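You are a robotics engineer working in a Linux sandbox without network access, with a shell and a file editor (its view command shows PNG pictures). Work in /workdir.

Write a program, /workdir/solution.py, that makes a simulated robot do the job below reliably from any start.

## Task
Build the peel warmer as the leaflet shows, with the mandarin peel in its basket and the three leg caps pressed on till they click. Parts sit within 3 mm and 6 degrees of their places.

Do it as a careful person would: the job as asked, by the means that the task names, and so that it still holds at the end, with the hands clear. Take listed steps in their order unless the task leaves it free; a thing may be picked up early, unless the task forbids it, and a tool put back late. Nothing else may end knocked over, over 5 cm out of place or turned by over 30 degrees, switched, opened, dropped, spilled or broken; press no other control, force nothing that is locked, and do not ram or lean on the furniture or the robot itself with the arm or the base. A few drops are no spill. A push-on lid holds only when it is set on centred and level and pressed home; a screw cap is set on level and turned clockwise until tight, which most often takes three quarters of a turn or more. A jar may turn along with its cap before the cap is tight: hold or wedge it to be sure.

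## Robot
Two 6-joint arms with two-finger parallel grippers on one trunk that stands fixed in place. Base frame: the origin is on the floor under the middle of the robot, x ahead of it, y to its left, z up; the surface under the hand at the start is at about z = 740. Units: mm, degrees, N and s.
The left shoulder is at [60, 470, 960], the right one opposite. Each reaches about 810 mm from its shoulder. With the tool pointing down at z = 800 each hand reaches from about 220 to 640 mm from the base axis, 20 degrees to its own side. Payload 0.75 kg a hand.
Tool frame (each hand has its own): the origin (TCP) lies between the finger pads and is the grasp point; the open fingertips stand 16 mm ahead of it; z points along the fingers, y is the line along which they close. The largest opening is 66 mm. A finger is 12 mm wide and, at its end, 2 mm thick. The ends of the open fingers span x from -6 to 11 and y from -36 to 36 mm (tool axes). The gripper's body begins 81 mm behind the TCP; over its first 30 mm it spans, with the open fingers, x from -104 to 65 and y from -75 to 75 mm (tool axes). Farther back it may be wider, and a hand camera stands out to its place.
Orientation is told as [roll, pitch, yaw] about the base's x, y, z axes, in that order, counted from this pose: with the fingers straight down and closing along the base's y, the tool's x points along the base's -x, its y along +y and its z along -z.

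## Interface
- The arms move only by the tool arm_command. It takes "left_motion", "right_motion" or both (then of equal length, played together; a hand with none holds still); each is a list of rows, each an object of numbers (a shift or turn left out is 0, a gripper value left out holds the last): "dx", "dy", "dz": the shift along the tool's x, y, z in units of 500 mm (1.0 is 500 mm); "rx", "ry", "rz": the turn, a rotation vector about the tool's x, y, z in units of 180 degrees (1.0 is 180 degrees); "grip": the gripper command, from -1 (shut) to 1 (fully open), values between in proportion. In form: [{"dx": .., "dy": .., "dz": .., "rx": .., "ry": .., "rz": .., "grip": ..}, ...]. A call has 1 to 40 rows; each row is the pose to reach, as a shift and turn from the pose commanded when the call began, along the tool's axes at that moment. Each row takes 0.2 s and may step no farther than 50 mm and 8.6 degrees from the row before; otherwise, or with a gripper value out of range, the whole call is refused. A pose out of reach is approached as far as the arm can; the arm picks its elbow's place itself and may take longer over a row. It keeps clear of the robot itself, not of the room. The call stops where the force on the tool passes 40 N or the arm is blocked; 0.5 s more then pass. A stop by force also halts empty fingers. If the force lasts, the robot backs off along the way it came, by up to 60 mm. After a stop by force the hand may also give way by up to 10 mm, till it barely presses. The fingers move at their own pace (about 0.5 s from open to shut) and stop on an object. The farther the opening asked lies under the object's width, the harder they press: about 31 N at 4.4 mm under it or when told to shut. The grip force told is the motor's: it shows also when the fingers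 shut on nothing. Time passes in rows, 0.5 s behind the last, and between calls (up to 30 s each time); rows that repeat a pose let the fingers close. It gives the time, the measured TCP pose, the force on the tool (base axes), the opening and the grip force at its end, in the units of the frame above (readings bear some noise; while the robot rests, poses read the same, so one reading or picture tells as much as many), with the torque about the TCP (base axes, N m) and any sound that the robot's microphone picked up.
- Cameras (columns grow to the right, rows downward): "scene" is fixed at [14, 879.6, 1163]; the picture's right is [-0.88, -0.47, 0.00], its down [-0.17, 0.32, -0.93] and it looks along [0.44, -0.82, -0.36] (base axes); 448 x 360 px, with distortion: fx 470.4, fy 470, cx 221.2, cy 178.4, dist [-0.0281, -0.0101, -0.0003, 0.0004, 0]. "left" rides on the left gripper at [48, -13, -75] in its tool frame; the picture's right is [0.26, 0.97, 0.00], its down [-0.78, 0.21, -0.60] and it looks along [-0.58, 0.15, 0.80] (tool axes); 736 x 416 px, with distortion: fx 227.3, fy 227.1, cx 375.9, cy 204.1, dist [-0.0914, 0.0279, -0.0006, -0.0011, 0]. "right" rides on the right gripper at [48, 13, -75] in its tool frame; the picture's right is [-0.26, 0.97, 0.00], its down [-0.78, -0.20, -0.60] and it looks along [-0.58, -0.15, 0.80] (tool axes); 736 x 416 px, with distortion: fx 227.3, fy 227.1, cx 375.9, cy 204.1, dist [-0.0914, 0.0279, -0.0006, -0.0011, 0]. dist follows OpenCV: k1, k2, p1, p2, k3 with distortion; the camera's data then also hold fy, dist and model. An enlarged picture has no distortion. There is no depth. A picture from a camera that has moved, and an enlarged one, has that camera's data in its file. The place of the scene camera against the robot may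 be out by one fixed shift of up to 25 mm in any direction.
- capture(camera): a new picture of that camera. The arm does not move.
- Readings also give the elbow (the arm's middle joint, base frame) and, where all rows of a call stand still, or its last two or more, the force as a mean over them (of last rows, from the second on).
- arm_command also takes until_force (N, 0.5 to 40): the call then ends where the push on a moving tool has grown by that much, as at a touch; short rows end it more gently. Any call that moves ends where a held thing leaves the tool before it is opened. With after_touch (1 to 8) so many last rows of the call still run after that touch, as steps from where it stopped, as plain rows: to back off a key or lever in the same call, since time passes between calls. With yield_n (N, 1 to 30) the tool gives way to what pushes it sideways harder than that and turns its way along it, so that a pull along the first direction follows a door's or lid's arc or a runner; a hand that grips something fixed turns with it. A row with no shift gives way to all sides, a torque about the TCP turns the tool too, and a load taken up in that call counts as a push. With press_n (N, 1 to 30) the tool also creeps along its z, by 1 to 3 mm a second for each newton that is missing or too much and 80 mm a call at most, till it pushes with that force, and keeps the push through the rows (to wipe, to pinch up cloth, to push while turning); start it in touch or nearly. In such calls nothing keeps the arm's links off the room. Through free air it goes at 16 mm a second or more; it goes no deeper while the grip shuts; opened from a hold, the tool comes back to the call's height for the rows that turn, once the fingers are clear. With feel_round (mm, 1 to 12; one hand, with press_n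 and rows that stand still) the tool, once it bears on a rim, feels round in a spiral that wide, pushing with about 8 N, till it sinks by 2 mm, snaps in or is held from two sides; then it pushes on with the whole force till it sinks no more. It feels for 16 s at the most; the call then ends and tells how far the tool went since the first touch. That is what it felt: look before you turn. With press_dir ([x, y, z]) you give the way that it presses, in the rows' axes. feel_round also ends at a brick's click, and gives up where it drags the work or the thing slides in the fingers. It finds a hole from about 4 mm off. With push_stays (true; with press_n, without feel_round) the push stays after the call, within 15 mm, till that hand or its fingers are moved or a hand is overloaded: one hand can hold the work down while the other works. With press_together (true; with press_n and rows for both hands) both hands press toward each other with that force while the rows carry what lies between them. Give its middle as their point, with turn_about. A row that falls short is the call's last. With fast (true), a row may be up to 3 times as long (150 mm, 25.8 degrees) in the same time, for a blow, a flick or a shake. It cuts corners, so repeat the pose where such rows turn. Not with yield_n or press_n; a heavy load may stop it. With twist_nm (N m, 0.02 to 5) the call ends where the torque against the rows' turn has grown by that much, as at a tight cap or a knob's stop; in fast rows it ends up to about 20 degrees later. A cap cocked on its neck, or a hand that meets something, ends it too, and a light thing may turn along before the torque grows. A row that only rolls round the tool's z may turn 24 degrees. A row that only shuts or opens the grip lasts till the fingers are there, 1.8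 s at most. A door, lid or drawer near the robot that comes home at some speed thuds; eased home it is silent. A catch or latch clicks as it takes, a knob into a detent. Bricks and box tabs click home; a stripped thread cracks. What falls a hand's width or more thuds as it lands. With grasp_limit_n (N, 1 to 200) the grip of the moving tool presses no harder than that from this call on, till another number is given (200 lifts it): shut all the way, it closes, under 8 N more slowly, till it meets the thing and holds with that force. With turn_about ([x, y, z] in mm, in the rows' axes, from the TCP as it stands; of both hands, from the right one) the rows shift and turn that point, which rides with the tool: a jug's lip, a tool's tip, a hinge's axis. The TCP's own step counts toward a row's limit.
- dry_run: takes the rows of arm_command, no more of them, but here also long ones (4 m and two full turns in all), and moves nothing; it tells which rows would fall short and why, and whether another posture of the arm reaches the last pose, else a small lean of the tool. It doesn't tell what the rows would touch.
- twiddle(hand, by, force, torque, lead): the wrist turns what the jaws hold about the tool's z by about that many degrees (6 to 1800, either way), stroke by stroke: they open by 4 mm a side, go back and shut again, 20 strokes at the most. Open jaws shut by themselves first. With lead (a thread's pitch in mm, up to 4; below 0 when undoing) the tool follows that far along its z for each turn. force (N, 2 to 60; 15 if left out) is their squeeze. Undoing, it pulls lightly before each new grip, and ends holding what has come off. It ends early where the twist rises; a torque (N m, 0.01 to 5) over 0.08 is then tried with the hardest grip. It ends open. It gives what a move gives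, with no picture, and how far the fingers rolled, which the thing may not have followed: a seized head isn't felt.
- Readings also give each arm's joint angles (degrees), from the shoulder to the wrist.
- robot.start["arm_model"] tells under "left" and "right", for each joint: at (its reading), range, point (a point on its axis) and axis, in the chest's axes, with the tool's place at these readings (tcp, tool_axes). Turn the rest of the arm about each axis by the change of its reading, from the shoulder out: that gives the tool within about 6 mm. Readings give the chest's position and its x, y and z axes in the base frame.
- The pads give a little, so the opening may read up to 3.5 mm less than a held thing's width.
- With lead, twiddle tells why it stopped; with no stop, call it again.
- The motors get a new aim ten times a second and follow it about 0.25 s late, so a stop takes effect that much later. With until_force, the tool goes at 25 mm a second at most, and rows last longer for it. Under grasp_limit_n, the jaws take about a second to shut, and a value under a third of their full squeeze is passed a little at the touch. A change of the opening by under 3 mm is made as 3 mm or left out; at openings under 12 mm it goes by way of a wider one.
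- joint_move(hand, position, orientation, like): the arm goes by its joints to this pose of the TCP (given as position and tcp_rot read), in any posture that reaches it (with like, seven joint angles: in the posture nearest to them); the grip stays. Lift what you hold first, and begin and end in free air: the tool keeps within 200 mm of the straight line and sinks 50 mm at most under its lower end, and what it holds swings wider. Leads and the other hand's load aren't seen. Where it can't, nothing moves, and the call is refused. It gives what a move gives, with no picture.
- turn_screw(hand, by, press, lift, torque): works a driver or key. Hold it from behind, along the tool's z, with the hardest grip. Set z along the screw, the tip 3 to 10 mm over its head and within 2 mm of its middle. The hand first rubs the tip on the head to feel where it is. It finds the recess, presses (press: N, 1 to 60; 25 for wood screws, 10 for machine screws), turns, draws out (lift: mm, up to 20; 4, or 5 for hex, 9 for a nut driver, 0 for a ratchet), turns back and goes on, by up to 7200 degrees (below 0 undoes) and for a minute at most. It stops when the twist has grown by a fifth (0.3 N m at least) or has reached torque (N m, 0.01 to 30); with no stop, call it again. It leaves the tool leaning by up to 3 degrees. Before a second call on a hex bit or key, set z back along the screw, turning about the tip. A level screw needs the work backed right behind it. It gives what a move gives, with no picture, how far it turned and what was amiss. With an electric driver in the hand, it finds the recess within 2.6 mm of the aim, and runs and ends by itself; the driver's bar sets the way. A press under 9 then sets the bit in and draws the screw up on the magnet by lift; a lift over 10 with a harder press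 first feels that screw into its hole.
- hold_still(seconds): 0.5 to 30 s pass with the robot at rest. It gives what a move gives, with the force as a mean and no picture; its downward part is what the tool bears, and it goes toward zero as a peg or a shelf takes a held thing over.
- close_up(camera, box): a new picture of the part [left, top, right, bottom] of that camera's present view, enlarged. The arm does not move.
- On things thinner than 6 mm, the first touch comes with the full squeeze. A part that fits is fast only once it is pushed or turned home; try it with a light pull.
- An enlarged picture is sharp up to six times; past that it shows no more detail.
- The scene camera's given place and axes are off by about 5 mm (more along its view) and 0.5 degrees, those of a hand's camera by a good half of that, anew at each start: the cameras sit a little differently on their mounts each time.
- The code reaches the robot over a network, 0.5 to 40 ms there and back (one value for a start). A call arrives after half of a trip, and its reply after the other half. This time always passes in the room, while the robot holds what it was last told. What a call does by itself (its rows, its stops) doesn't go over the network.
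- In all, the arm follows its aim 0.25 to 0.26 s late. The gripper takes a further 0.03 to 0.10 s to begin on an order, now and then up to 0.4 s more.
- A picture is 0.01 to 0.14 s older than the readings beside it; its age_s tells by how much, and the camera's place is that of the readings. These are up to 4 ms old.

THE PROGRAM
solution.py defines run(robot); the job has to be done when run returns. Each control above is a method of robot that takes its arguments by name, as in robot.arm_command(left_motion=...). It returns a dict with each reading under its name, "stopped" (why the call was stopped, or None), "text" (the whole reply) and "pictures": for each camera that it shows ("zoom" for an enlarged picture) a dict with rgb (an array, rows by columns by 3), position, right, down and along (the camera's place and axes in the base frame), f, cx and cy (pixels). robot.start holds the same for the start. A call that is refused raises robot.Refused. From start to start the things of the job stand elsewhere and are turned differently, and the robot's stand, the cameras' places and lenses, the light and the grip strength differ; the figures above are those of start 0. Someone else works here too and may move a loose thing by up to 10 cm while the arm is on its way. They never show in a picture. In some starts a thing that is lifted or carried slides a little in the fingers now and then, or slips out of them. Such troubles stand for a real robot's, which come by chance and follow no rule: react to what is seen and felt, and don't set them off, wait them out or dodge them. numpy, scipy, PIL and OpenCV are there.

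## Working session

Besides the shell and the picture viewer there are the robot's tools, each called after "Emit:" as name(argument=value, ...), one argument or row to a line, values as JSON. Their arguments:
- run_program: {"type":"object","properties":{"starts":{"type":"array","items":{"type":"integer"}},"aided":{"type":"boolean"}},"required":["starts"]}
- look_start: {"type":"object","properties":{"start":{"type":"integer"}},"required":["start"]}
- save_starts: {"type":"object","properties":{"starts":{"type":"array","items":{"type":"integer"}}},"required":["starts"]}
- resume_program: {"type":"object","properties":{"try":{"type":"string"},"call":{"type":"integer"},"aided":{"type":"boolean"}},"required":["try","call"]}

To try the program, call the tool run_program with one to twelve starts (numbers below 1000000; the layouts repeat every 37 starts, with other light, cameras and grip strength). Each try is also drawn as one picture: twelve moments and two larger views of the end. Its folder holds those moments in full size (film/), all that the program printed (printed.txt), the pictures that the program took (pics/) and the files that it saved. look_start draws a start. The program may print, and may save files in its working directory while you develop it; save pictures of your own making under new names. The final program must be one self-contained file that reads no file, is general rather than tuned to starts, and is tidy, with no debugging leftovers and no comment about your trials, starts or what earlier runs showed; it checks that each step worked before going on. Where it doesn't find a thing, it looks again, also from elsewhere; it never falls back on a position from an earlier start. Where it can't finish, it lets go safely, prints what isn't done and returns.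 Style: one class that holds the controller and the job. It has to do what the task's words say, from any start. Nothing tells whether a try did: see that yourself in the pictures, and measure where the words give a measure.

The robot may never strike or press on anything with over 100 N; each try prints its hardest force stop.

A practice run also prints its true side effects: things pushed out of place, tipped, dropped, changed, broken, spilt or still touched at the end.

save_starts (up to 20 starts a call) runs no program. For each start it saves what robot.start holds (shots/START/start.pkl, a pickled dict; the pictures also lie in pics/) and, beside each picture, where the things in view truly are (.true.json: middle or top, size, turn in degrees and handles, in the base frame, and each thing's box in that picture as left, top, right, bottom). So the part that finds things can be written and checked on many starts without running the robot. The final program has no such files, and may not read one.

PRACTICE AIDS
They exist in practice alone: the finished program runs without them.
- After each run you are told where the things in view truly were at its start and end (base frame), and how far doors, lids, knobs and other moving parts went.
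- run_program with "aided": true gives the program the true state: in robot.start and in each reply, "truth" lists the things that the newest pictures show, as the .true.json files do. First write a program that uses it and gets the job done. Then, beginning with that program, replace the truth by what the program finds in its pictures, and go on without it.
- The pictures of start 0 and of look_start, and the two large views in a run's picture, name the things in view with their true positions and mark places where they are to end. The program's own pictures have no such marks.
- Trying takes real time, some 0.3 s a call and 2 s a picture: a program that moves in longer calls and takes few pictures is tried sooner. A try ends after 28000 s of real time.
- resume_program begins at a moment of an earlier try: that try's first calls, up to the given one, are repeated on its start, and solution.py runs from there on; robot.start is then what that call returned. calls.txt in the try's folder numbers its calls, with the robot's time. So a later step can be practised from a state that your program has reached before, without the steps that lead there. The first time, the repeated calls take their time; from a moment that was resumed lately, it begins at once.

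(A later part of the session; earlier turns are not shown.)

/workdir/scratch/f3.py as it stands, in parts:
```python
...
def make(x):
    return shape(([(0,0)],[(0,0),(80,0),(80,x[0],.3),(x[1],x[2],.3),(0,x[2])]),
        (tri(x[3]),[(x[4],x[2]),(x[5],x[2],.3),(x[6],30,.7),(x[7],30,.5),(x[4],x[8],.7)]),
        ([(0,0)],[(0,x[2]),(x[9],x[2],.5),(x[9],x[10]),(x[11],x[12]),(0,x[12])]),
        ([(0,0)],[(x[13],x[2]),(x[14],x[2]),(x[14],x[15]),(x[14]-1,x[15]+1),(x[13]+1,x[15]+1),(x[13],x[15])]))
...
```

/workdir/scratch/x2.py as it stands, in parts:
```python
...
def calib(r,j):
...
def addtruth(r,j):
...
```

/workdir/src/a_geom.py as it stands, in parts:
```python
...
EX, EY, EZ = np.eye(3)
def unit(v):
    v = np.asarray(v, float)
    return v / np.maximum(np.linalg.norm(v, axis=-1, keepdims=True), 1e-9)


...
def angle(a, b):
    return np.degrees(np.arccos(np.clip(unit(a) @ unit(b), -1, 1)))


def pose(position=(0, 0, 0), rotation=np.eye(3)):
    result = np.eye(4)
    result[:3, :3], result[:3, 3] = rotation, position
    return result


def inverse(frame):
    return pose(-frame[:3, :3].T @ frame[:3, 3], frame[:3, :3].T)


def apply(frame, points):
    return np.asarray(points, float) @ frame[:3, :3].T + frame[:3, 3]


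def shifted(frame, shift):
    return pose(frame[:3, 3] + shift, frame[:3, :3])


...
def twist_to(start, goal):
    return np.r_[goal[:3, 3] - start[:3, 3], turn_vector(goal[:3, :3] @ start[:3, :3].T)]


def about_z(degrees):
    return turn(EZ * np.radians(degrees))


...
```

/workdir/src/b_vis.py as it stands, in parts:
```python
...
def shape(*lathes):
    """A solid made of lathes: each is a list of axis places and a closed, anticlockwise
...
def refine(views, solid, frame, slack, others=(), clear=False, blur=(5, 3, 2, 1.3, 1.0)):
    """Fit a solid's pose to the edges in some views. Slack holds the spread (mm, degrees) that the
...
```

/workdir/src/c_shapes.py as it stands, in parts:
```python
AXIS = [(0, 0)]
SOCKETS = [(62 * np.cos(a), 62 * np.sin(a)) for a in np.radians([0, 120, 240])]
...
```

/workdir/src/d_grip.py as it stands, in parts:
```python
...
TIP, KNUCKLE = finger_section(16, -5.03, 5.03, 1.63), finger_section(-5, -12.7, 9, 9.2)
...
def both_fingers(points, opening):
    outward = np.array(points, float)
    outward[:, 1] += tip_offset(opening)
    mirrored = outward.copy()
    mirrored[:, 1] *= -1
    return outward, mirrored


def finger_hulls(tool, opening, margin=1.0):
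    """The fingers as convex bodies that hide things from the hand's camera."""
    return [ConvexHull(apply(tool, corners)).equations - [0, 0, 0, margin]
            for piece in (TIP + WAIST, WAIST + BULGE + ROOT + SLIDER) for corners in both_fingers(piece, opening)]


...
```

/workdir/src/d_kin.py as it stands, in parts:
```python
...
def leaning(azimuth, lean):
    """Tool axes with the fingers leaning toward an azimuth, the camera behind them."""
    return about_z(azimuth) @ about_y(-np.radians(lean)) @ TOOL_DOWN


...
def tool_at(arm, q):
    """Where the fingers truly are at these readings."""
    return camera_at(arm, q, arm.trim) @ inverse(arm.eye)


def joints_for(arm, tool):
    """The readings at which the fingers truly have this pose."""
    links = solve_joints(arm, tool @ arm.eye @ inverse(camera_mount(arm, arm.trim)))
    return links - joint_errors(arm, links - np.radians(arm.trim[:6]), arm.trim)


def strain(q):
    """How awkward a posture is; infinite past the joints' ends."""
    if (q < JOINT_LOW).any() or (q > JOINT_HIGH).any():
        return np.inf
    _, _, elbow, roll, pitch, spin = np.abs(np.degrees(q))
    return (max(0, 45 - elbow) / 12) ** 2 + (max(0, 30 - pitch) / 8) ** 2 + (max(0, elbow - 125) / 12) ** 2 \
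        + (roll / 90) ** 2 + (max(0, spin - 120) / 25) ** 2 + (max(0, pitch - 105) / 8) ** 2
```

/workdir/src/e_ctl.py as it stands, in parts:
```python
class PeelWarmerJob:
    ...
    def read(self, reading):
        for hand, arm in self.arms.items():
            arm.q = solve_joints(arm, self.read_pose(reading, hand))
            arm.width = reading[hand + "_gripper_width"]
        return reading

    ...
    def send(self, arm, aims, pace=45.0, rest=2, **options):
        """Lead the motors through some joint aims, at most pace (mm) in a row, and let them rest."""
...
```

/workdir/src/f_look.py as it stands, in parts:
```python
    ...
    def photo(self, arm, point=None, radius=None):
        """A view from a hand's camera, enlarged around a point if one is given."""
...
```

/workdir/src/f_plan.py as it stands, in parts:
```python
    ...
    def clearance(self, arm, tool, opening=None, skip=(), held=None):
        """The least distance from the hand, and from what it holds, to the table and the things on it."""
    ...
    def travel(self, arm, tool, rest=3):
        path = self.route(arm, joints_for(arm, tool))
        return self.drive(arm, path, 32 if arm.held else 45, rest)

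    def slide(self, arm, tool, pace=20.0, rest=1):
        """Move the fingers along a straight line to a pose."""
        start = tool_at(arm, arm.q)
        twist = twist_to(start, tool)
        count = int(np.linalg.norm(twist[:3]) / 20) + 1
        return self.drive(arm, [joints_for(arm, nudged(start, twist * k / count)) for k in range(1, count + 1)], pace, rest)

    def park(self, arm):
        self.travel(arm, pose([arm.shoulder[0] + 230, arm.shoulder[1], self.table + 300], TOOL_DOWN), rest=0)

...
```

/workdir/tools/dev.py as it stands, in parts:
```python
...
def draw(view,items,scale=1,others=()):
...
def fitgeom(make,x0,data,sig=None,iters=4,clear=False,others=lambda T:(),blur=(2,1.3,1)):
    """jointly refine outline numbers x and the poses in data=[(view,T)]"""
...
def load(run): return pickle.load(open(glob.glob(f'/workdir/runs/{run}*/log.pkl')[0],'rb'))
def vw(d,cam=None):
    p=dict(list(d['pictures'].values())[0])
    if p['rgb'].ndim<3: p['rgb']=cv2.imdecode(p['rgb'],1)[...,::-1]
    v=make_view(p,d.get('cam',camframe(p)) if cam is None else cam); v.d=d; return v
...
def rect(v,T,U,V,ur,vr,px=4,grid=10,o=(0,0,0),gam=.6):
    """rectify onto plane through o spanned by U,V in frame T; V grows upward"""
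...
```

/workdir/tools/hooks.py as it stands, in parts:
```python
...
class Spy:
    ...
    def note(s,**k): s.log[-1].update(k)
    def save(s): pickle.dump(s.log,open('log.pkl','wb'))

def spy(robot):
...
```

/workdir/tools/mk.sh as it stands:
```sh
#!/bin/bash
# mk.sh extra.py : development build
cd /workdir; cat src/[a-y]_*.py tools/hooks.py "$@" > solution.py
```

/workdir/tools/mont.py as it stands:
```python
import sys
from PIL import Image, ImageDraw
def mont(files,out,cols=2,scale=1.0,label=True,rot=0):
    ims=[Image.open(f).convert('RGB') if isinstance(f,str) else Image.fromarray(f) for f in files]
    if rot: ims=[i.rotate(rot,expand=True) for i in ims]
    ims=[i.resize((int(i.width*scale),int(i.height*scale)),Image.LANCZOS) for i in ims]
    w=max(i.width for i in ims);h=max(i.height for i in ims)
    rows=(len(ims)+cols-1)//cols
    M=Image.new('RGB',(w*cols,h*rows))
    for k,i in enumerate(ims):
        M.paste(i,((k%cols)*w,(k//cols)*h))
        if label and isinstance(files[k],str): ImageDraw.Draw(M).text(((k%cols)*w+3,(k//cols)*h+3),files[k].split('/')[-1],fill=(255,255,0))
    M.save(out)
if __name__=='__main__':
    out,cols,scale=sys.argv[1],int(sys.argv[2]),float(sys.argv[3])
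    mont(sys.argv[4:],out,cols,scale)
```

View /workdir/scratch/a.png

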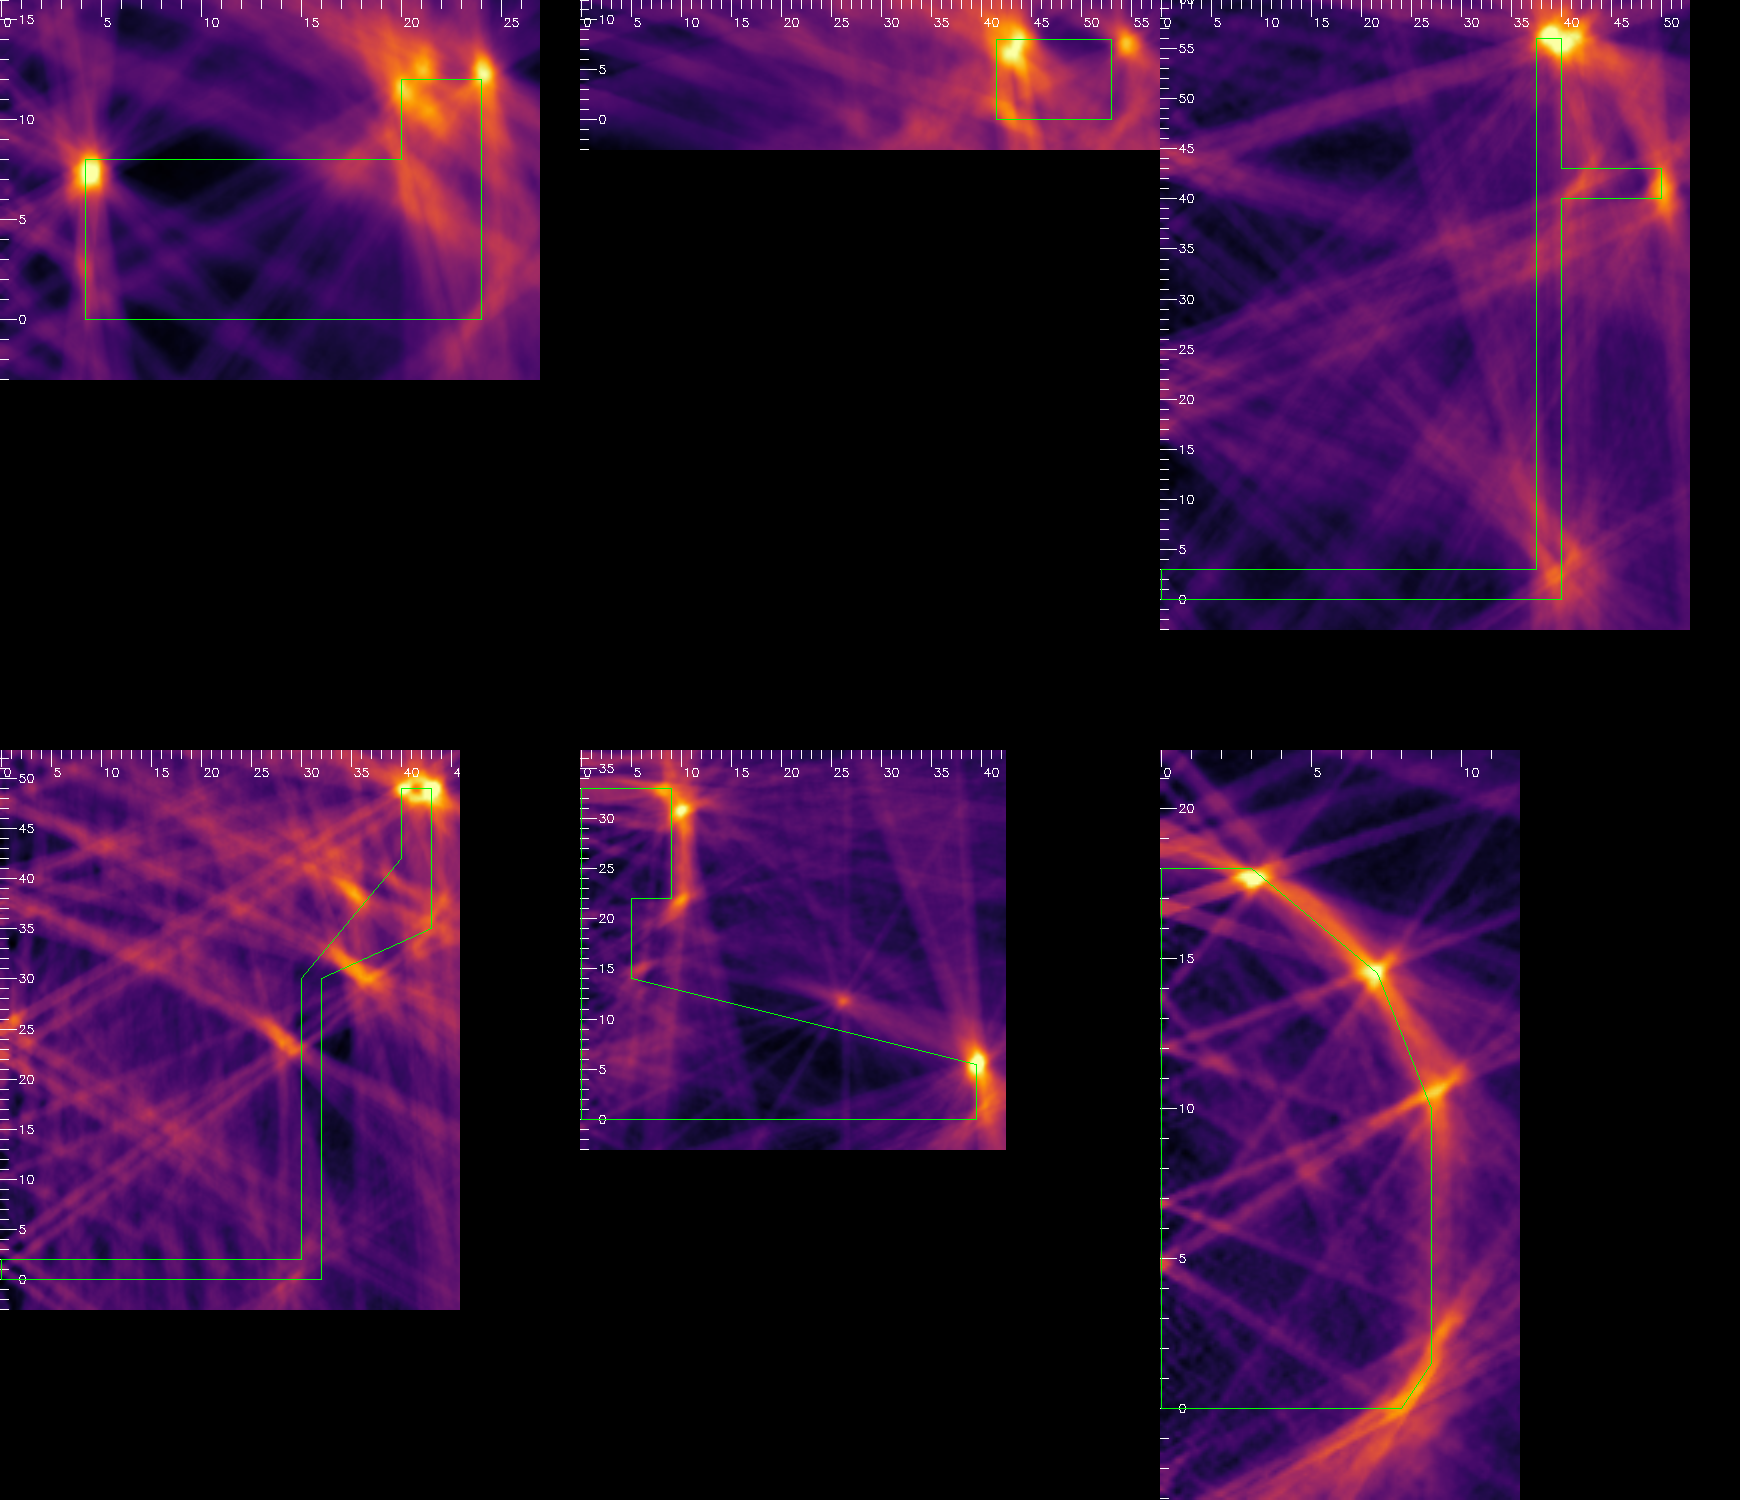

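```bash
cd /workdir && cat >> tools/dev.py <<'E'
def fitprof(expr,vals,data,clear=False,iters=5,sig=.7,**k):
    names=list(vals); make=lambda x:eval('shape('+expr+')',globals(),dict(zip(names,x)))
    import io,contextlib
    with contextlib.redirect_stdout(io.StringIO()) as f: x,data=fitgeom(make,list(vals.values()),data,sig=[sig]*len(names),iters=iters,clear=clear,**k)
    o=f.getvalue().split('\n'); print(o[0],' '.join(f'{n}={a:.2f}' for n,a in zip(names,x))); print('   ',o[2])
    print('    pose dev',np.array([twist_to(data[0][1],T)[:3] for v,T in data]).std(0),[round(angle(T[:3,2],EZ),1) for v,T in data],'z',np.mean([T[2,3] for v,T in data]).round(2))
    return make(x),data
E
cat > scratch/p2.py <<'E'
exec(open('/workdir/tools/dev.py').read())
L=load('011'); F=pickle.load(open('scratch/F.pkl','rb'))
P={'holder':("(AXIS,[(a,0),(h,0),(24,i),(24,g),(f,12,.3),(e,12,.5),(c,d,.5),(c,b,.3),(a,b,1)])",dict(a=4.3,b=7,c=20,d=11,e=21,f=23.6,g=11.5,h=23,i=1)),
'tealight':("(AXIS,[(0,0),(a,0),(19,b),(19,c),(d,e,1),(0,e)])",dict(a=18,b=1,c=15.3,d=18.4,e=16)),
'chimney':("(AXIS,[(a,0,1),(29,0,1),(29,b,1),(a,b,1)])",dict(a=26,b=52)),
'leg':("(AXIS,[(0,0),(4.5,0),(4.5,18),(7.5,18),(7.5,a,1),(b,a),(b,c),(d,119),(0,119)])",dict(a=100,b=4,c=116,d=2)),
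'ring':("(AXIS,[(a,b),(c,0),(d,0),(e,f),(e,8-f,.3),(d,8,.3),(c,8,.3),(a,8-b,.3)]),(SOCKETS,[(g,0),(h,0),(h,8,.3),(i,8,.5),(g,k,.5)])",dict(a=43,b=1,c=44,d=54,e=54.7,f=.7,g=4.7,h=10.3,i=5.2,k=7.3)),
'pot':("(AXIS,[(0,0),(a,0),(b,c),(b,d),(50,d,.3),(50,e,.7),(b,e,.3),(b,56,1),(f,56,1),(f,g,.5),(0,g)])",dict(a=39,b=41.6,c=3,d=39.5,e=41.5,f=39,g=2.5)),
'basket':("(AXIS,[(0,0),(a,0),(a,b),(c,d),(c,e),(43,e),(43,49,1),(f,49,1),(f,g,.3),(h,g,.7),(h,i,.7),(k,m,.7),(k,2),(0,2)])",dict(a=30.5,b=22,c=37.5,d=29,e=36,f=40.4,g=38.5,h=35.4,i=31,k=28.2,m=23.6)),
'lid':("(AXIS,[(0,0),(a,0),(39.6,b,1),(c,d,.4),(e,f),(e,g),(h,g),(i,k),(i,m,.5),(n,33,.5),(0,33)])",dict(a=39.6,b=5.4,c=26.2,d=11.8,e=5.5,f=14.5,g=20,h=8,i=10,k=22,m=31,n=8)),
'cap':("(AXIS,[(0,0),(a,0),(9,b,.3),(9,c,.5),(d,e,.5),(f,g,.5),(0,g)])",dict(a=8,b=1.5,c=10.4,d=7.2,e=14.6,f=3.1,g=17.6))}
ims=[]
for n in sys.argv[1:]:
    data=[]
    for i,T in F[n]: v=vw(L[i]); v.fingers=finger_hulls(L[i]['tool'],0); data.append((v,T))
    print(n,end=' '); S,data=fitprof(*P[n],data,n=='chimney',blur=(3,2,1.3,1))
    ims+=[draw(v,[(S,T,(0,255,0),n=='chimney')])[::-1,::-1][:,160:576] for v,T in (data[0],data[2])]
mont([np.ascontiguousarray(i) for i in ims],'scratch/a.png',4)
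E
python3 scratch/p2.py holder tealight chimney leg ring pot basket lid cap
```

```text
holder found [0.71 0.72 0.79 0.77 0.8 ] a=4.53 b=7.04 c=19.96 d=11.09 e=21.02 f=23.89 g=11.49 h=23.54 i=0.59
    sd [0.1  0.15 0.09 0.14 0.11 0.11 0.59 0.21 0.26]
    pose dev [0.8  0.62 0.37] [np.float64(0.4), np.float64(0.2), np.float64(0.2), np.float64(0.2), np.float64(0.9)] z 749.08
tealight found [0.81 0.89 0.77 0.76 0.73] a=17.98 b=1.05 c=15.15 d=18.75 e=16.06
    sd [0.37 0.33 0.55 0.1  0.3 ]
    pose dev [0.87 0.61 0.55] [np.float64(0.6), np.float64(0.8), np.float64(0.7), np.float64(1.8), np.float64(4.4)] z 748.58
chimney found [0.67 0.6  0.67 0.66 0.8 ] a=25.88 b=52.20
    sd [0.08 0.22]
    pose dev [0.74 0.64 0.21] [np.float64(0.3), np.float64(0.5), np.float64(0.1), np.float64(0.3), np.float64(0.4)] z 748.1
leg found [0.65 0.71 0.58 0.64 0.72] a=100.10 b=3.99 c=115.99 d=2.04
    sd [0.61 0.3  0.69 0.66]
    pose dev [0.98 1.19 0.83] [np.float64(0.9), np.float64(1.2), np.float64(0.4), np.float64(0.6), np.float64(0.9)] z 746.36
ring found [0.68 0.67 0.68 0.67 0.7 ] a=42.89 b=0.86 c=43.80 d=54.21 e=54.23 f=0.40 g=5.06 h=10.73 i=4.76 k=7.47
    sd [0.17 0.27 0.2  0.16 0.2  0.36 0.4  0.13 0.19 0.49]
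    pose dev [0.67 0.97 0.5 ] [np.float64(0.3), np.float64(0.4), np.float64(0.4), np.float64(0.2), np.float64(0.5)] z 755.19
pot found [0.64 0.69 0.71 0.76 0.73] a=39.61 b=41.81 c=2.74 d=38.72 e=41.00 f=39.10 g=2.55
    sd [0.37 0.12 0.46 0.24 0.19 0.13 0.52]
    pose dev [0.95 0.7  0.24] [np.float64(0.2), np.float64(0.3), np.float64(0.3), np.float64(0.2), np.float64(0.5)] z 747.44
basket found [0.53 0.7  0.7  0.77 0.79] a=30.12 b=22.42 c=37.13 d=29.44 e=36.29 f=40.29 g=38.79 h=35.13 i=31.07 k=28.09 m=23.98
    sd [0.21 0.52 0.49 0.56 0.2  0.11 0.22 0.15 0.28 0.19 0.35]
    pose dev [0.61 1.07 0.48] [np.float64(0.3), np.float64(0.3), np.float64(0.2), np.float64(0.3), np.float64(0.1)] z 747.28
lid found [0.65 0.73 0.71 0.74 0.82] a=39.16 b=5.52 c=26.31 d=11.76 e=5.78 f=14.50 g=19.96 h=7.91 i=9.97 k=21.91 m=30.86 n=7.97
    sd [0.2  0.19 0.19 0.24 0.42 0.7  0.41 0.6  0.14 0.47 0.33 0.27]
    pose dev [0.31 0.67 0.2 ] [np.float64(0.1), np.float64(0.5), np.float64(0.2), np.float64(0.2), np.float64(0.1)] z 746.88
cap found [0.74 0.77 0.77] a=7.85 b=2.14 c=10.25 d=7.05 e=14.34 f=2.99 g=17.36
    sd [0.25 0.28 0.26 0.13 0.26 0.15 0.27]
    pose dev [0.61 0.38 0.23] [np.float64(0.1), np.float64(0.5), np.float64(0.3)] z 747.96
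```

View /workdir/scratch/a.png

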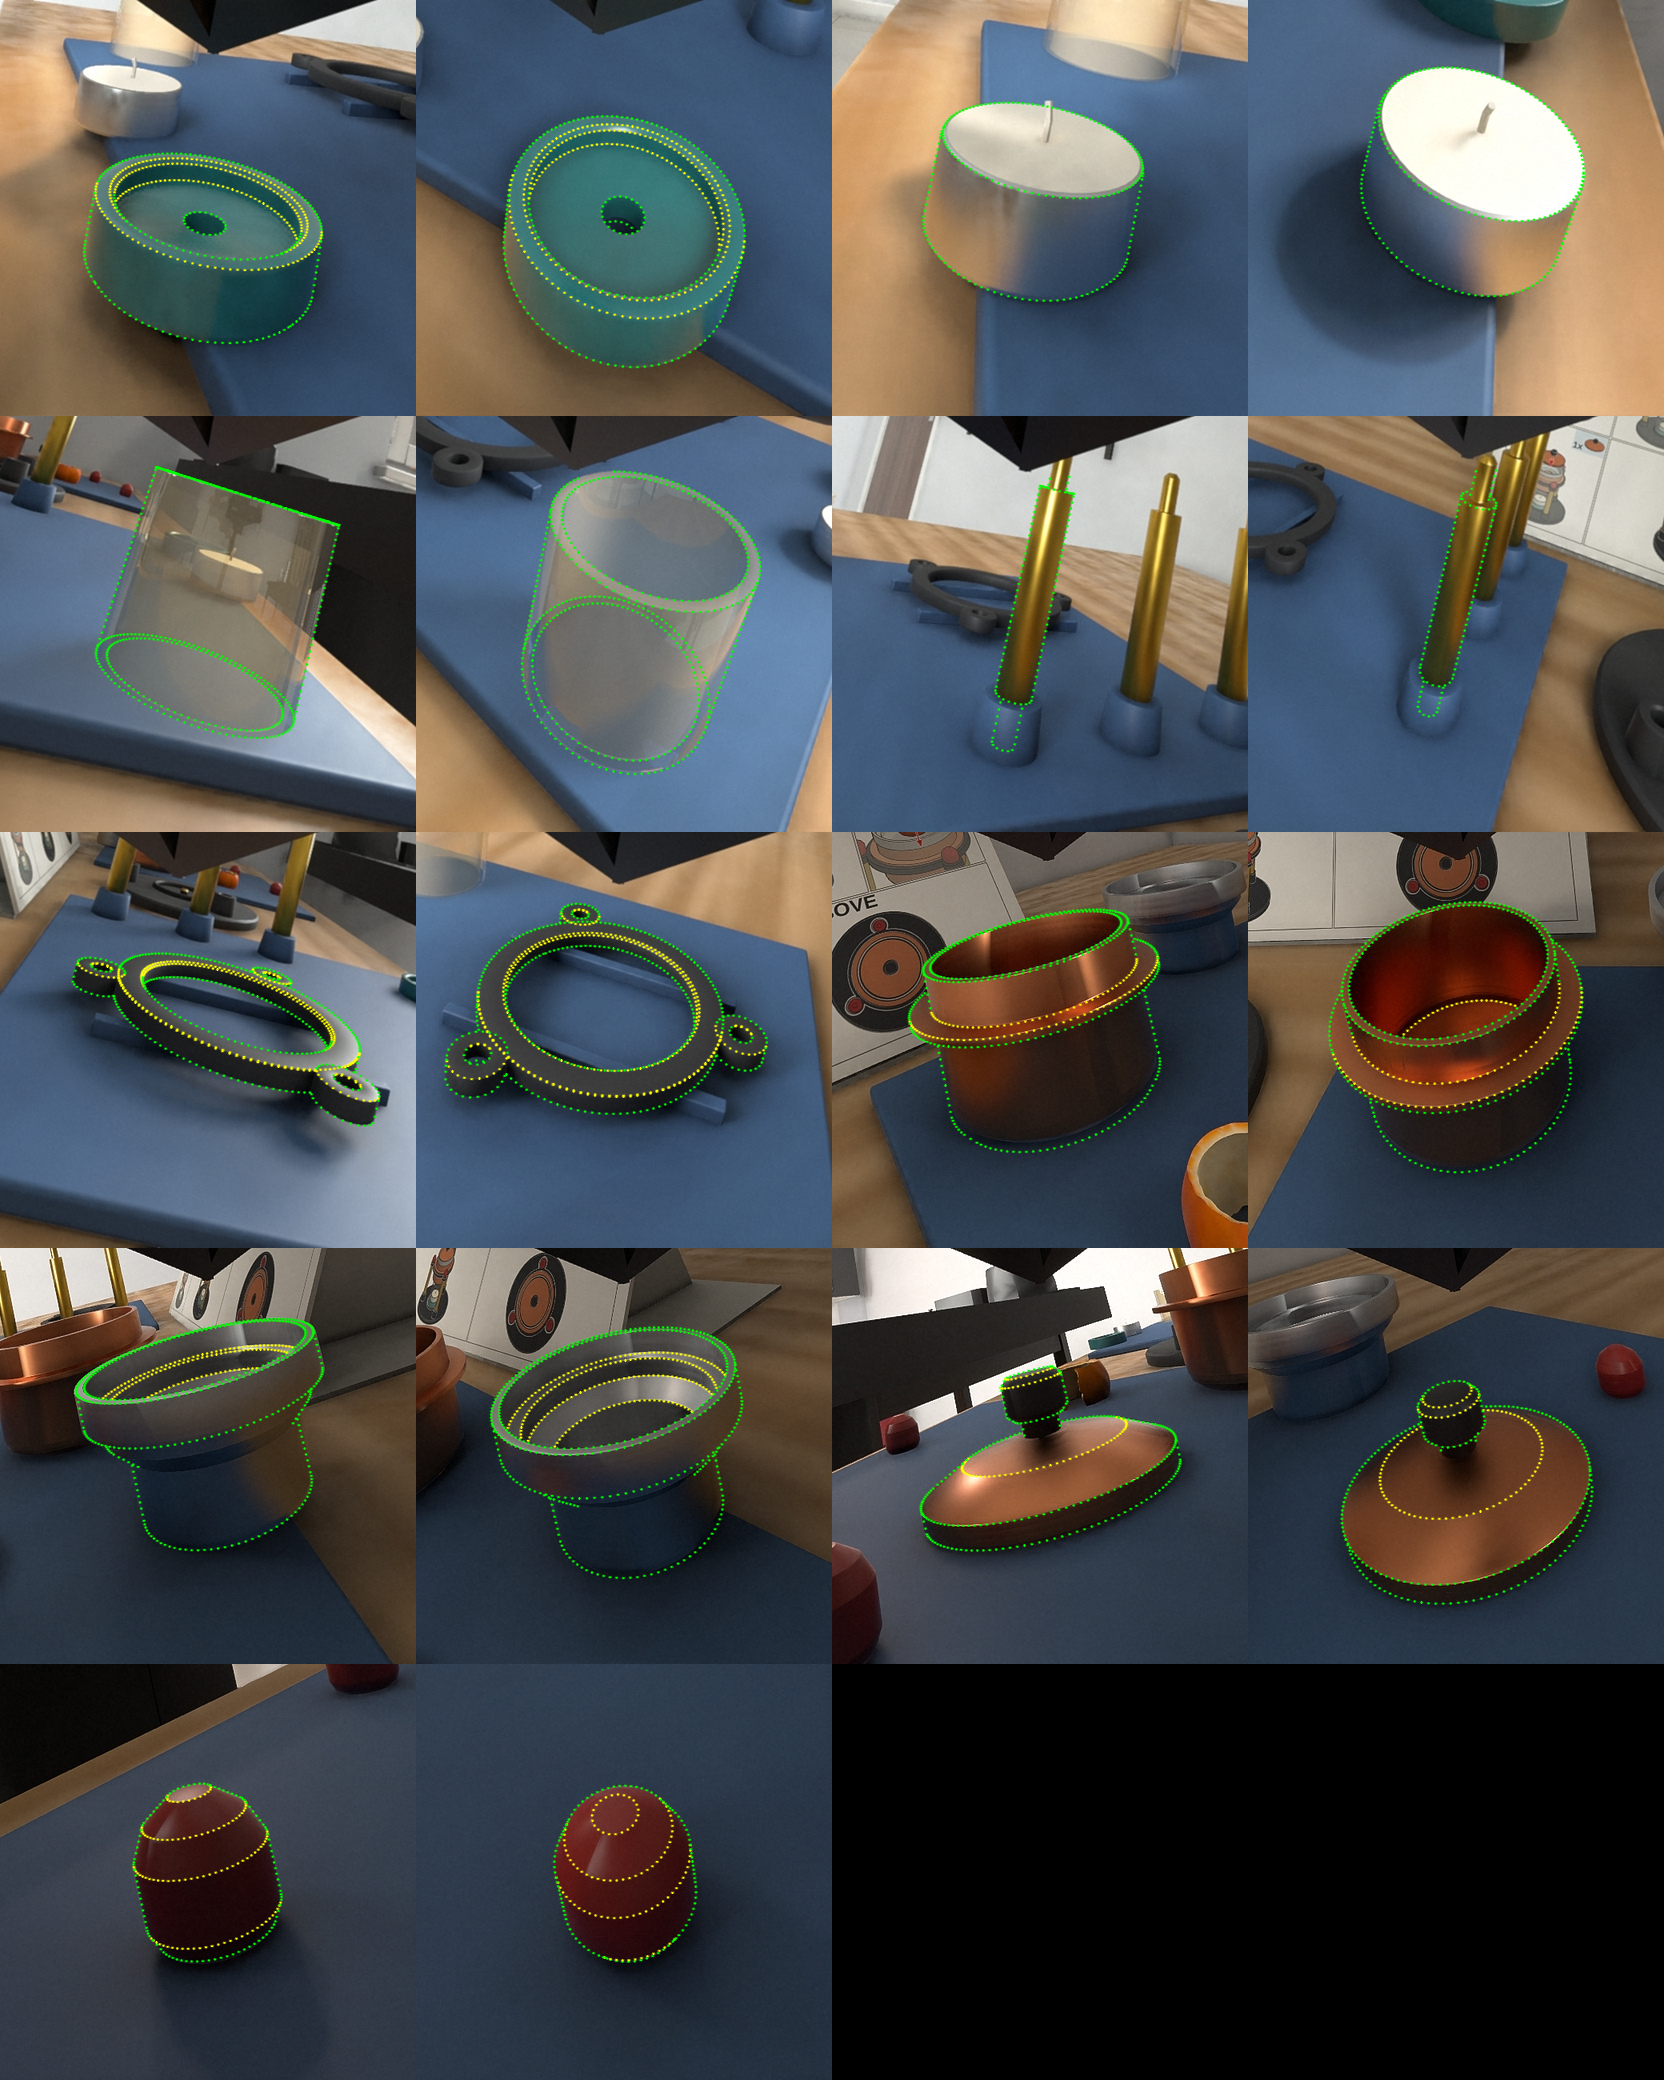

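```bash
cd /workdir && cat > scratch/p3.py <<'E'
exec(open('/workdir/tools/dev.py').read())
L=load('011'); F=pickle.load(open('scratch/F.pkl','rb')); ims=[]
i,T=F['leg'][0]; v=vw(L[i])
for dx in(65,):
    T2=shifted(T,[dx,1,0]); s=unit((v.frame[:3,3]-T2[:3,3])*[1,1,0]); ims.append(rect(v,T2,np.cross(EZ,s),EZ,(-25,25),(-10,130),5,grid=5,gam=.8))
i,T=F['leg'][2]; v=vw(L[i]); s=unit((v.frame[:3,3]-T[:3,3])*[1,1,0]); ims.append(rect(v,T,np.cross(EZ,s),EZ,(-25,25),(-10,130),5,grid=5,gam=.8))
i,T=F['pot'][0]; v=vw(L[i]); s=unit((v.frame[:3,3]-T[:3,3])*[1,1,0]); ims.append(rect(v,T,np.cross(EZ,s),EZ,(-55,55),(-35,75),6,grid=5,gam=.5))
im=np.concatenate([np.pad(i,((0,700-len(i)),(0,0),(0,0))) for i in ims],1); mont([im],'scratch/a.png',1)
data=[]
for i,T in F['pot']: v=vw(L[i]); v.fingers=finger_hulls(L[i]['tool'],0); data.append((v,T))
fitprof("(AXIS,[(0,0),(a,0),(b,c),(b,d),(50,d,.3),(50,e,.7),(b,e,.3),(b,56,1),(f,56,1),(f,g,.5),(0,g)])",dict(a=37.5,b=41.8,c=4.5,d=38.7,e=41,f=39.1,g=3),data,blur=(3,2,1.3,1))
E
python3 scratch/p3.py
```

```text
found [0.67 0.71 0.76 0.78 0.73] a=36.87 b=41.87 c=4.82 d=38.40 e=40.84 f=39.17 g=2.69
    sd [0.42 0.12 0.38 0.24 0.19 0.14 0.51]
    pose dev [0.45 0.47 0.3 ] [np.float64(0.2), np.float64(0.3), np.float64(0.4), np.float64(0.3), np.float64(0.5)] z 747.18
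```

View /workdir/scratch/a.png

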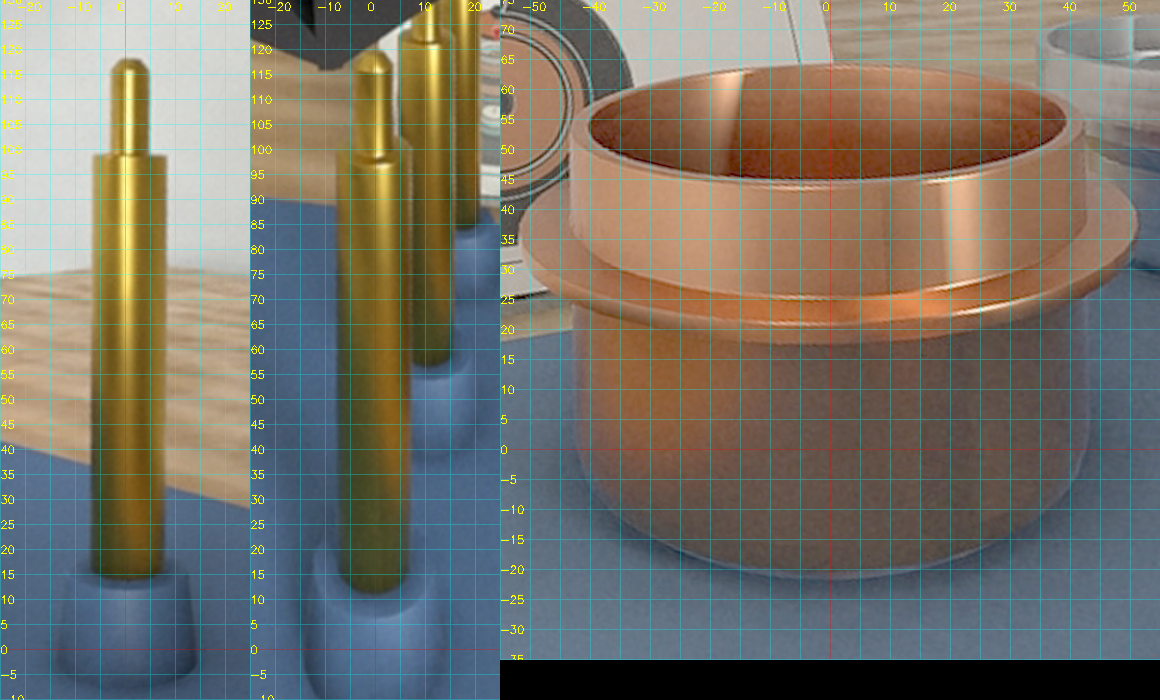

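```bash
cd /workdir && cat > src/c_shapes.py <<'E'


AXIS = [(0, 0)]
SOCKETS = [(62 * np.cos(a), 62 * np.sin(a)) for a in np.radians([0, 120, 240])]
SHAPES = {
    "base": shape((AXIS, [(0, 0), (79.8, 0), (79.8, 10, .3), (78.2, 12, .3), (0, 12)]),
                  (SOCKETS, [(5.1, 12), (11.9, 12, .3), (10.4, 30, .7), (6, 30, .5), (5.1, 28.6, .7)]),
                  (AXIS, [(0, 12), (3.6, 12, .5), (3.6, 15.6), (2.5, 17.5), (0, 17.5)]),
                  (AXIS, [(29.9, 12), (33.8, 12), (33.8, 15.2), (32.8, 16.2), (30.9, 16.2), (29.9, 15.2)])),
    "holder": shape((AXIS, [(4.5, 0), (23.5, 0), (24, .6), (24, 12, .4), (21, 12, .5), (20, 11, .5), (20, 7, .3),
                            (4.5, 7, 1)])),
    "tealight": shape((AXIS, [(0, 0), (18, 0), (19, 1), (19, 15.2), (18.75, 16, 1), (0, 16)])),
    "chimney": shape((AXIS, [(25.9, 0, 1), (29, 0, 1), (29, 52.1, 1), (25.9, 52.1, 1)])),
    "leg": shape((AXIS, [(0, 0), (2.5, 0), (4.5, 3), (4.5, 17), (7.5, 17), (7.5, 99, 1), (4, 99), (4, 116), (2, 119),
                         (0, 119)])),
    "stand": shape((AXIS, [(5.1, 0), (13.5, 0), (11, 17, .5), (5.1, 17, .5)])),
    "ring": shape((AXIS, [(42.9, .9), (43.8, 0), (54.2, 0), (54.2, 8, .5), (43.8, 8, .3), (42.9, 7.1, .3)]),
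                  (SOCKETS, [(4.9, 0), (10.7, 0), (10.7, 8, .3), (4.9, 8, .8)])),
    "cap": shape((AXIS, [(4.3, 0, .7), (7.85, 0, .3), (9, 2.1, .3), (9, 10.25, .5), (7.05, 14.35, .5), (3, 17.4, .5),
                         (0, 17.4), (0, 13), (4.3, 13)])),
    "pot": shape((AXIS, [(0, 0), (36.9, 0), (40.4, 1.5), (41.9, 5), (41.9, 38), (50, 38, .3), (50, 40.4, .7),
                         (41.9, 40.4, .3), (41.9, 55.5, 1), (39.15, 55.5, 1), (39.15, 2.3, .4), (0, 2.3)])),
    "basket": shape((AXIS, [(0, 0), (30.1, 0), (30.1, 22.4), (37.1, 29.4), (37.1, 36.3), (43, 36.3), (43, 49, 1),
                            (40.3, 49, 1), (40.3, 38.8, .3), (35.1, 38.8, .7), (35.1, 31, .7), (28.1, 24, .7),
                            (28.1, 2), (0, 2)])),
    "peel": shape((AXIS, [(12.5, 0), (15.3, 0), (17.4, 5), (18, 10), (17.4, 15), (15.3, 20, 1), (12.5, 20, 1),
                          (15, 10)])),
    "lid": shape((AXIS, [(0, 0), (39.2, 0), (39.6, 5.3, 1), (26.3, 11.5, .4), (5.8, 14.3), (5.8, 19.7), (7.9, 19.7),
                         (10, 21.7), (10, 30.6, .5), (8, 32.8, .5), (0, 32.8)])),
}
E
cat > scratch/x3.py <<'E'
def see_base(r,j,a,rad=95):
    v=j.photo(a,apply(j.base.frame,[0,0,12]),rad); f=refine([v],j.base.solid,j.base.frame,(10,3),blur=(12,8,5,3,2,1.3,1)); r.note(fit=f.frame,found=f.found); return v,f
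def run(robot):
    r,j=spy(robot)
    try:
        calib(r,j); addtruth(r,j); a=j.arms['left']; B=j.base.frame
        P=apply(B,about_z(180)@[48,0,12])
        for lean,az in((12,-45),(40,-45),(25,0)):
            R=leaning(az,lean); T=pose(P,R)@pose([0,0,-16]); a.opening=0; r.tag='touch%d'%lean
            print(lean,round(strain(joints_for(a,T)),1),round(j.clearance(a,shifted(T,[0,0,20])),1))
            j.travel(a,shifted(T,[0,0,40]))
            for z in(25,15,9): j.slide(a,shifted(T,[0,0,z]))
            see_base(r,j,a); lead=a.aim-a.q
            for z in np.arange(7,-30,-3.):
                j.send(a,[joints_for(a,shifted(T,[0,0,z]))+lead],rest=2); r.note(z=z)
                if z in(-5,-17,-29): see_base(r,j,a)
            j.slide(a,shifted(T,[0,0,40]))
        r.tag='drag'; a.opening=36
        T=pose(apply(B,[*SOCKETS[1],25]),leaning(-30,30))@pose([0,0,-9]); print('boss',strain(joints_for(a,T)),j.clearance(a,T))
        j.travel(a,shifted(T,[0,0,40]))
        for z in(20,8,0): j.slide(a,shifted(T,[0,0,z]))
        a.opening=0; j.send(a,[a.aim],rest=6); see_base(r,j,a)
        for k in range(1,6): j.slide(a,shifted(T,np.array([-22,-2,0])*k),10,2)
        j.photo(a); a.opening=36; j.send(a,[a.aim],rest=4); j.slide(a,shifted(tool_at(a,a.q),[0,0,60])); j.photo(a)
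        j.base.frame=shifted(B,[-110,-10,0]); j.park(a)
    finally: r.save()
E
tools/mk.sh scratch/x2.py scratch/x3.py
```

```text
(no output)
```

Emit:
run_program(
  starts=[22],
  aided=true,
)

```text
start 22: the program ran to its end; ended at 178 s after 120 calls; force stops 1, the hardest at 40 N; side effects: none; picture: runs/012_start22/film.png
truly, at the start (base frame, mm): peel warmer base middle [476.0, 3.0, 755.0], turned -90.0 degrees; tealight holder middle [327.0, 430.0, 754.0], turned -78.0 degrees; tealight middle [294.0, 180.0, 755.0], turned -55.0 degrees; glass chimney middle [343.0, 336.0, 774.0], turned -90.0 degrees; brass leg middle [423.0, 166.0, 807.0], turned -90.0 degrees; brass leg middle [488.0, 166.0, 807.0], turned -90.0 degrees; brass leg middle [553.0, 166.0, 807.0], turned -90.0 degrees; pot ring middle [498.0, 326.0, 759.0], turned -90.0 degrees; copper pot middle [510.0, -158.0, 776.0], turned -90.0 degrees; steeping basket middle [616.0, -326.0, 764.0], turned -37.0 degrees; mandarin peel middle [359.0, -402.0, 758.0], turned 21.0 degrees; copper lid middle [407.0, -230.0, 764.0], turned -90.0 degrees; leg cap middle [436.0, -357.0, 757.0], turned 83.0 degrees; leg cap middle [354.0, -99.0, 757.0], turned 41.0 degrees; leg cap middle [291.0, -250.0, 757.0], turned -123.0 degrees; peel warmer parts board middle [443.0, 281.0, 753.0], turned -90.0 degrees
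truly, at the end (base frame, mm): peel warmer base middle [476.0, 3.0, 755.0], turned -90.0 degrees; tealight holder middle [327.0, 430.0, 754.0], turned -78.0 degrees; tealight middle [294.0, 180.0, 755.0], turned -55.0 degrees; glass chimney middle [343.0, 336.0, 774.0], turned -90.0 degrees; brass leg middle [423.0, 166.0, 807.0], turned -90.0 degrees; brass leg middle [488.0, 166.0, 807.0], turned -90.0 degrees; brass leg middle [553.0, 166.0, 807.0], turned -90.0 degrees; pot ring middle [498.0, 326.0, 759.0], turned -90.0 degrees; copper pot middle [510.0, -158.0, 776.0], turned -90.0 degrees; steeping basket middle [616.0, -326.0, 764.0], turned -37.0 degrees; mandarin peel middle [359.0, -402.0, 758.0], turned 21.0 degrees; copper lid middle [407.0, -230.0, 764.0], turned -90.0 degrees; leg cap middle [436.0, -357.0, 757.0], turned 83.0 degrees; leg cap middle [354.0, -99.0, 757.0], turned 41.0 degrees; leg cap middle [291.0, -250.0, 757.0], turned -123.0 degrees; peel warmer parts board middle [443.0, 281.0, 753.0], turned -90.0 degrees
cal [476.3   4.9 739.7] 0.3 rms [0.5 0.6 0.9 0.9 0.7 0.6] 14
[-0.4, 0.2, -0.6, 1.2, 0.4, 1.8, -0.0, 0.1, 0.1, -0.0, -0.7, 3.8, -1.6, -0.1, -0.2, -0.1] [ 42.1 -13.  -78. ] [ 45.5 -12.3 -77.8]
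[-0.6, -0.7, 0.9, 2.4, -1.7, 0.7, 0.0, -0.0, -0.2, -0.0, 1.2, -1.2, -1.0, -0.1, 0.1, 0.1] [ 45.4  14.2 -73.3] [ 49.8  14.2 -74.7]
12 0.0 19.0
40 inf 16.8
25 0.1 17.9
boss 1.0198326472860941 -6.319831008707737
```

```bash
cd /workdir && cat > scratch/v1.py <<'E'
exec(open('/workdir/tools/dev.py').read())
L=load('012'); B=None
for d in L:
    if d['tag'][:4] not in('touc','drag'): continue
    if 'fit' in d:
        T=inverse(d['fit'])@d['tool']; P=apply(T,np.concatenate(both_fingers(TIP,d['op'])))
        print('   pic found %.2f'%d['found'],'tip low over base top %.2f'%(P[:,2].min()-12),'base seen at',d['fit'][:3,3])
    elif 'aim' in d and (d['tag']=='drag' or d['tag']=='touch12' or d.get('z',1)%6==1) and d['tag']!='touch40':
        print(d['tag'],d.get('z'),d['tool'][:3,3],np.array(d['left_ft_force']),np.degrees(d['aim']-d['q'])[:3],d['left_gripper_width'],d['left_gripper_force'],d['stopped'] or '',[k for k in d if 'sound' in k or 'reach' in k] or '')
E
python3 scratch/v1.py
```

```text
touch12 None [424.14   6.65 805.9 ] [-8.4  9.   1.6] [ 0.12 -0.33 -0.94] 0.0 25.9  
touch12 None [423.61   6.82 789.6 ] [-1.3  0.4  2.7] [ 0.17 -0.64  0.22] 0.0 25.6  
touch12 None [424.41   7.57 780.81] [-3.2  2.9  3. ] [ 0.16 -0.62  0.12] 0.0 25.6  
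touch12 None [426.47   7.19 775.89] [-0.6  1.1  2.6] [ 0.15 -0.48 -0.13] 0.0 25.4  
   pic found 0.60 tip low over base top 6.14 base seen at [476.39   5.11 740.81]
touch12 7.0 [424.46   7.61 771.39] [-6.1  5.8  1.5] [ 0.18 -0.65 -0.36] 0.0 26.3  
touch12 4.0 [424.66   8.11 770.5 ] [-1.5  1.4  2.6] [ 0.13 -0.45 -0.31] 0.0 26.1  
touch12 1.0 [424.36   8.41 768.71] [-4.9  6.   5.5] [ 0.16 -0.31 -0.32] 0.0 26.3  
touch12 -2.0 [425.05   7.5  768.69] [-5.8  7.1  9.2] [ 0.14 -0.11 -0.12] 0.0 25.5  
touch12 -5.0 [425.54   6.99 768.68] [-6.   8.7 12.8] [ 0.14  0.18 -0.11] 0.0 25.6  
   pic found 0.63 tip low over base top -0.35 base seen at [476.81   5.42 740.25]
touch12 -8.0 [426.23   6.39 768.76] [-7.6  9.6 15.9] [ 0.1   0.45 -0.03] 0.0 26.4  
touch12 -11.0 [426.52   5.98 768.65] [-10.1  12.8  18.3] [0.11 0.71 0.03] 0.0 25.8  
touch12 -14.0 [427.51   4.97 768.63] [-9.8 11.8 20.5] [0.11 0.92 0.19] 0.0 25.3  
touch12 -17.0 [427.7    4.36 768.61] [-12.   15.4  22.8] [0.11 1.26 0.1 ] 0.0 25.5  
   pic found 0.63 tip low over base top -0.60 base seen at [476.99   5.41 740.14]
touch12 -20.0 [428.59   3.54 768.49] [-12.4  16.   25.1] [0.1  1.51 0.14] 0.0 25.6  
touch12 -23.0 [429.27   2.64 768.47] [-14.   16.3  26.6] [0.09 1.73 0.29] 0.0 26.3  
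touch12 -26.0 [430.25   1.61 768.45] [-12.4  15.3  28.2] [0.09 2.02 0.27] 0.0 25.2  
touch12 -29.0 [430.44   1.2  768.53] [-14.3  18.1  30.7] [0.08 2.42 0.08] 0.0 26.1  
   pic found 0.64 tip low over base top -0.63 base seen at [476.71   5.37 740.12]
touch12 None [424.05   9.16 796.46] [ 0.2  0.  -4.8] [ 0.01 -2.38 -0.63] 0.0 25.5  
   pic found 0.61 tip low over base top 4.43 base seen at [476.35   5.18 740.  ]
   pic found 0.60 tip low over base top 0.50 base seen at [476.4    4.94 740.  ]
   pic found 0.63 tip low over base top 0.55 base seen at [476.55   5.06 739.55]
   pic found 0.62 tip low over base top 0.45 base seen at [476.56   5.03 739.66]
touch25 None [420.35   4.67 803.64] [-5.7 10.5  1.5] [-0.09 -0.47 -0.95] 0.0 25.5  
touch25 None [422.27   5.4  789.97] [-1.   3.8  3.1] [-0.08 -0.59 -0.12] 0.0 26.1  
touch25 None [422.55   4.63 781.54] [ 0.7 -1.1  2.1] [-0.1  -0.51  0.1 ] 0.0 26.1  
touch25 None [422.55   4.7  775.55] [ 0.7 -1.3  2.4] [-0.09 -0.56  0.2 ] 0.0 25.7  
   pic found 0.60 tip low over base top 6.70 base seen at [476.12   4.98 740.2 ]
touch25 7.0 [422.26   5.2  773.75] [ 1.2 -2.2  2.5] [-0.11 -0.53  0.19] 0.0 25.9  
touch25 1.0 [421.86   5.59 769.16] [-2.6  3.4  7.6] [-0.12 -0.32  0.12] 0.0 26.0  
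touch25 -5.0 [422.56   4.28 768.74] [-5.   6.6 12.4] [-0.04  0.23  0.07] 0.0 25.5  
   pic found 0.60 tip low over base top 0.31 base seen at [476.53   5.03 740.24]
touch25 -11.0 [423.26   3.48 768.74] [-8.1  9.8 18.5] [0.   0.81 0.08] 0.0 26.1  
touch25 -17.0 [424.15   2.06 768.62] [-11.   14.9  24. ] [0.04 1.35 0.15] 0.0 25.9  
   pic found 0.62 tip low over base top 0.20 base seen at [476.67   4.9  740.05]
touch25 -23.0 [425.53   0.54 768.7 ] [-13.3  17.2  29.2] [0.04 1.95 0.09] 0.0 25.6  
touch25 -29.0 [426.2   -3.88 769.05] [ 0.2 -1.5 -0.7] [0.23 2.39 0.38] 0.0 0.0 stopped in row 3 (left hand): the force on the tool passed its limit at 40 N (the readings are from after the stop); the commanded pose is now the measured one 
   pic found 0.62 tip low over base top 0.48 base seen at [476.17   5.02 740.02]
touch25 None [423.84  -1.01 838.87] [ 3.7 -6.4 -4.7] [0.42 0.91 0.75] 0.0 0.1  
drag None [447.19  54.03 852.76] [ 1.5 -2.7  3.1] [0.23 3.27 0.94] 36.0 0.0  
drag None [448.75  52.57 833.57] [ 0.5 -0.5  3.3] [0.2  3.3  1.04] 36.0 0.0  
drag None [448.52  51.68 821.86] [-0.6  0.   1.9] [0.21 3.44 0.84] 36.0 0.0  
drag None [449.23  51.93 813.67] [-0.7 -0.1  2.4] [0.15 3.46 0.77] 36.0 0.0  
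drag None [448.73  52.03 812.77] [-1.6  1.2  0.6] [0.18 3.39 0.72] 0.0 25.6  
   pic found 0.61 tip low over base top 44.42 base seen at [476.16   4.65 740.07]
drag None [428.13  49.98 810.21] [ 0.7 -1.6  0.6] [-0.1   3.04  1.08] 0.0 25.8  
drag None [405.07  50.8  807.09] [ 2.1 -1.5  1.1] [-0.16  3.07  0.93] 0.0 25.2  
drag None [381.37  50.5  805.42] [ 2.6 -3.1  0.6] [-0.21  3.3   0.51] 0.0 25.7  
drag None [359.33  47.19 807.42] [-0.4  1.4  1.2] [-0.23  3.63  0.35] 0.0 25.3  
drag None [337.18  43.69 807.56] [ 2.3 -2.1  1.4] [-0.13  3.59  0.45] 0.0 26.6  
drag None [337.09  44.17 807.07] [0.2 0.1 1.7] [-0.1   3.56  0.37] 36.0 0.0  
drag None [339.41  38.53 899.77] [ 0.6  1.1 -5.1] [0.11 1.57 0.51] 36.0 0.1  
drag None [ 293.63  469.87 1062.42] [ 5.4 -0.4  2.4] [-1.11  0.3   3.64] 36.0 0.1  
```

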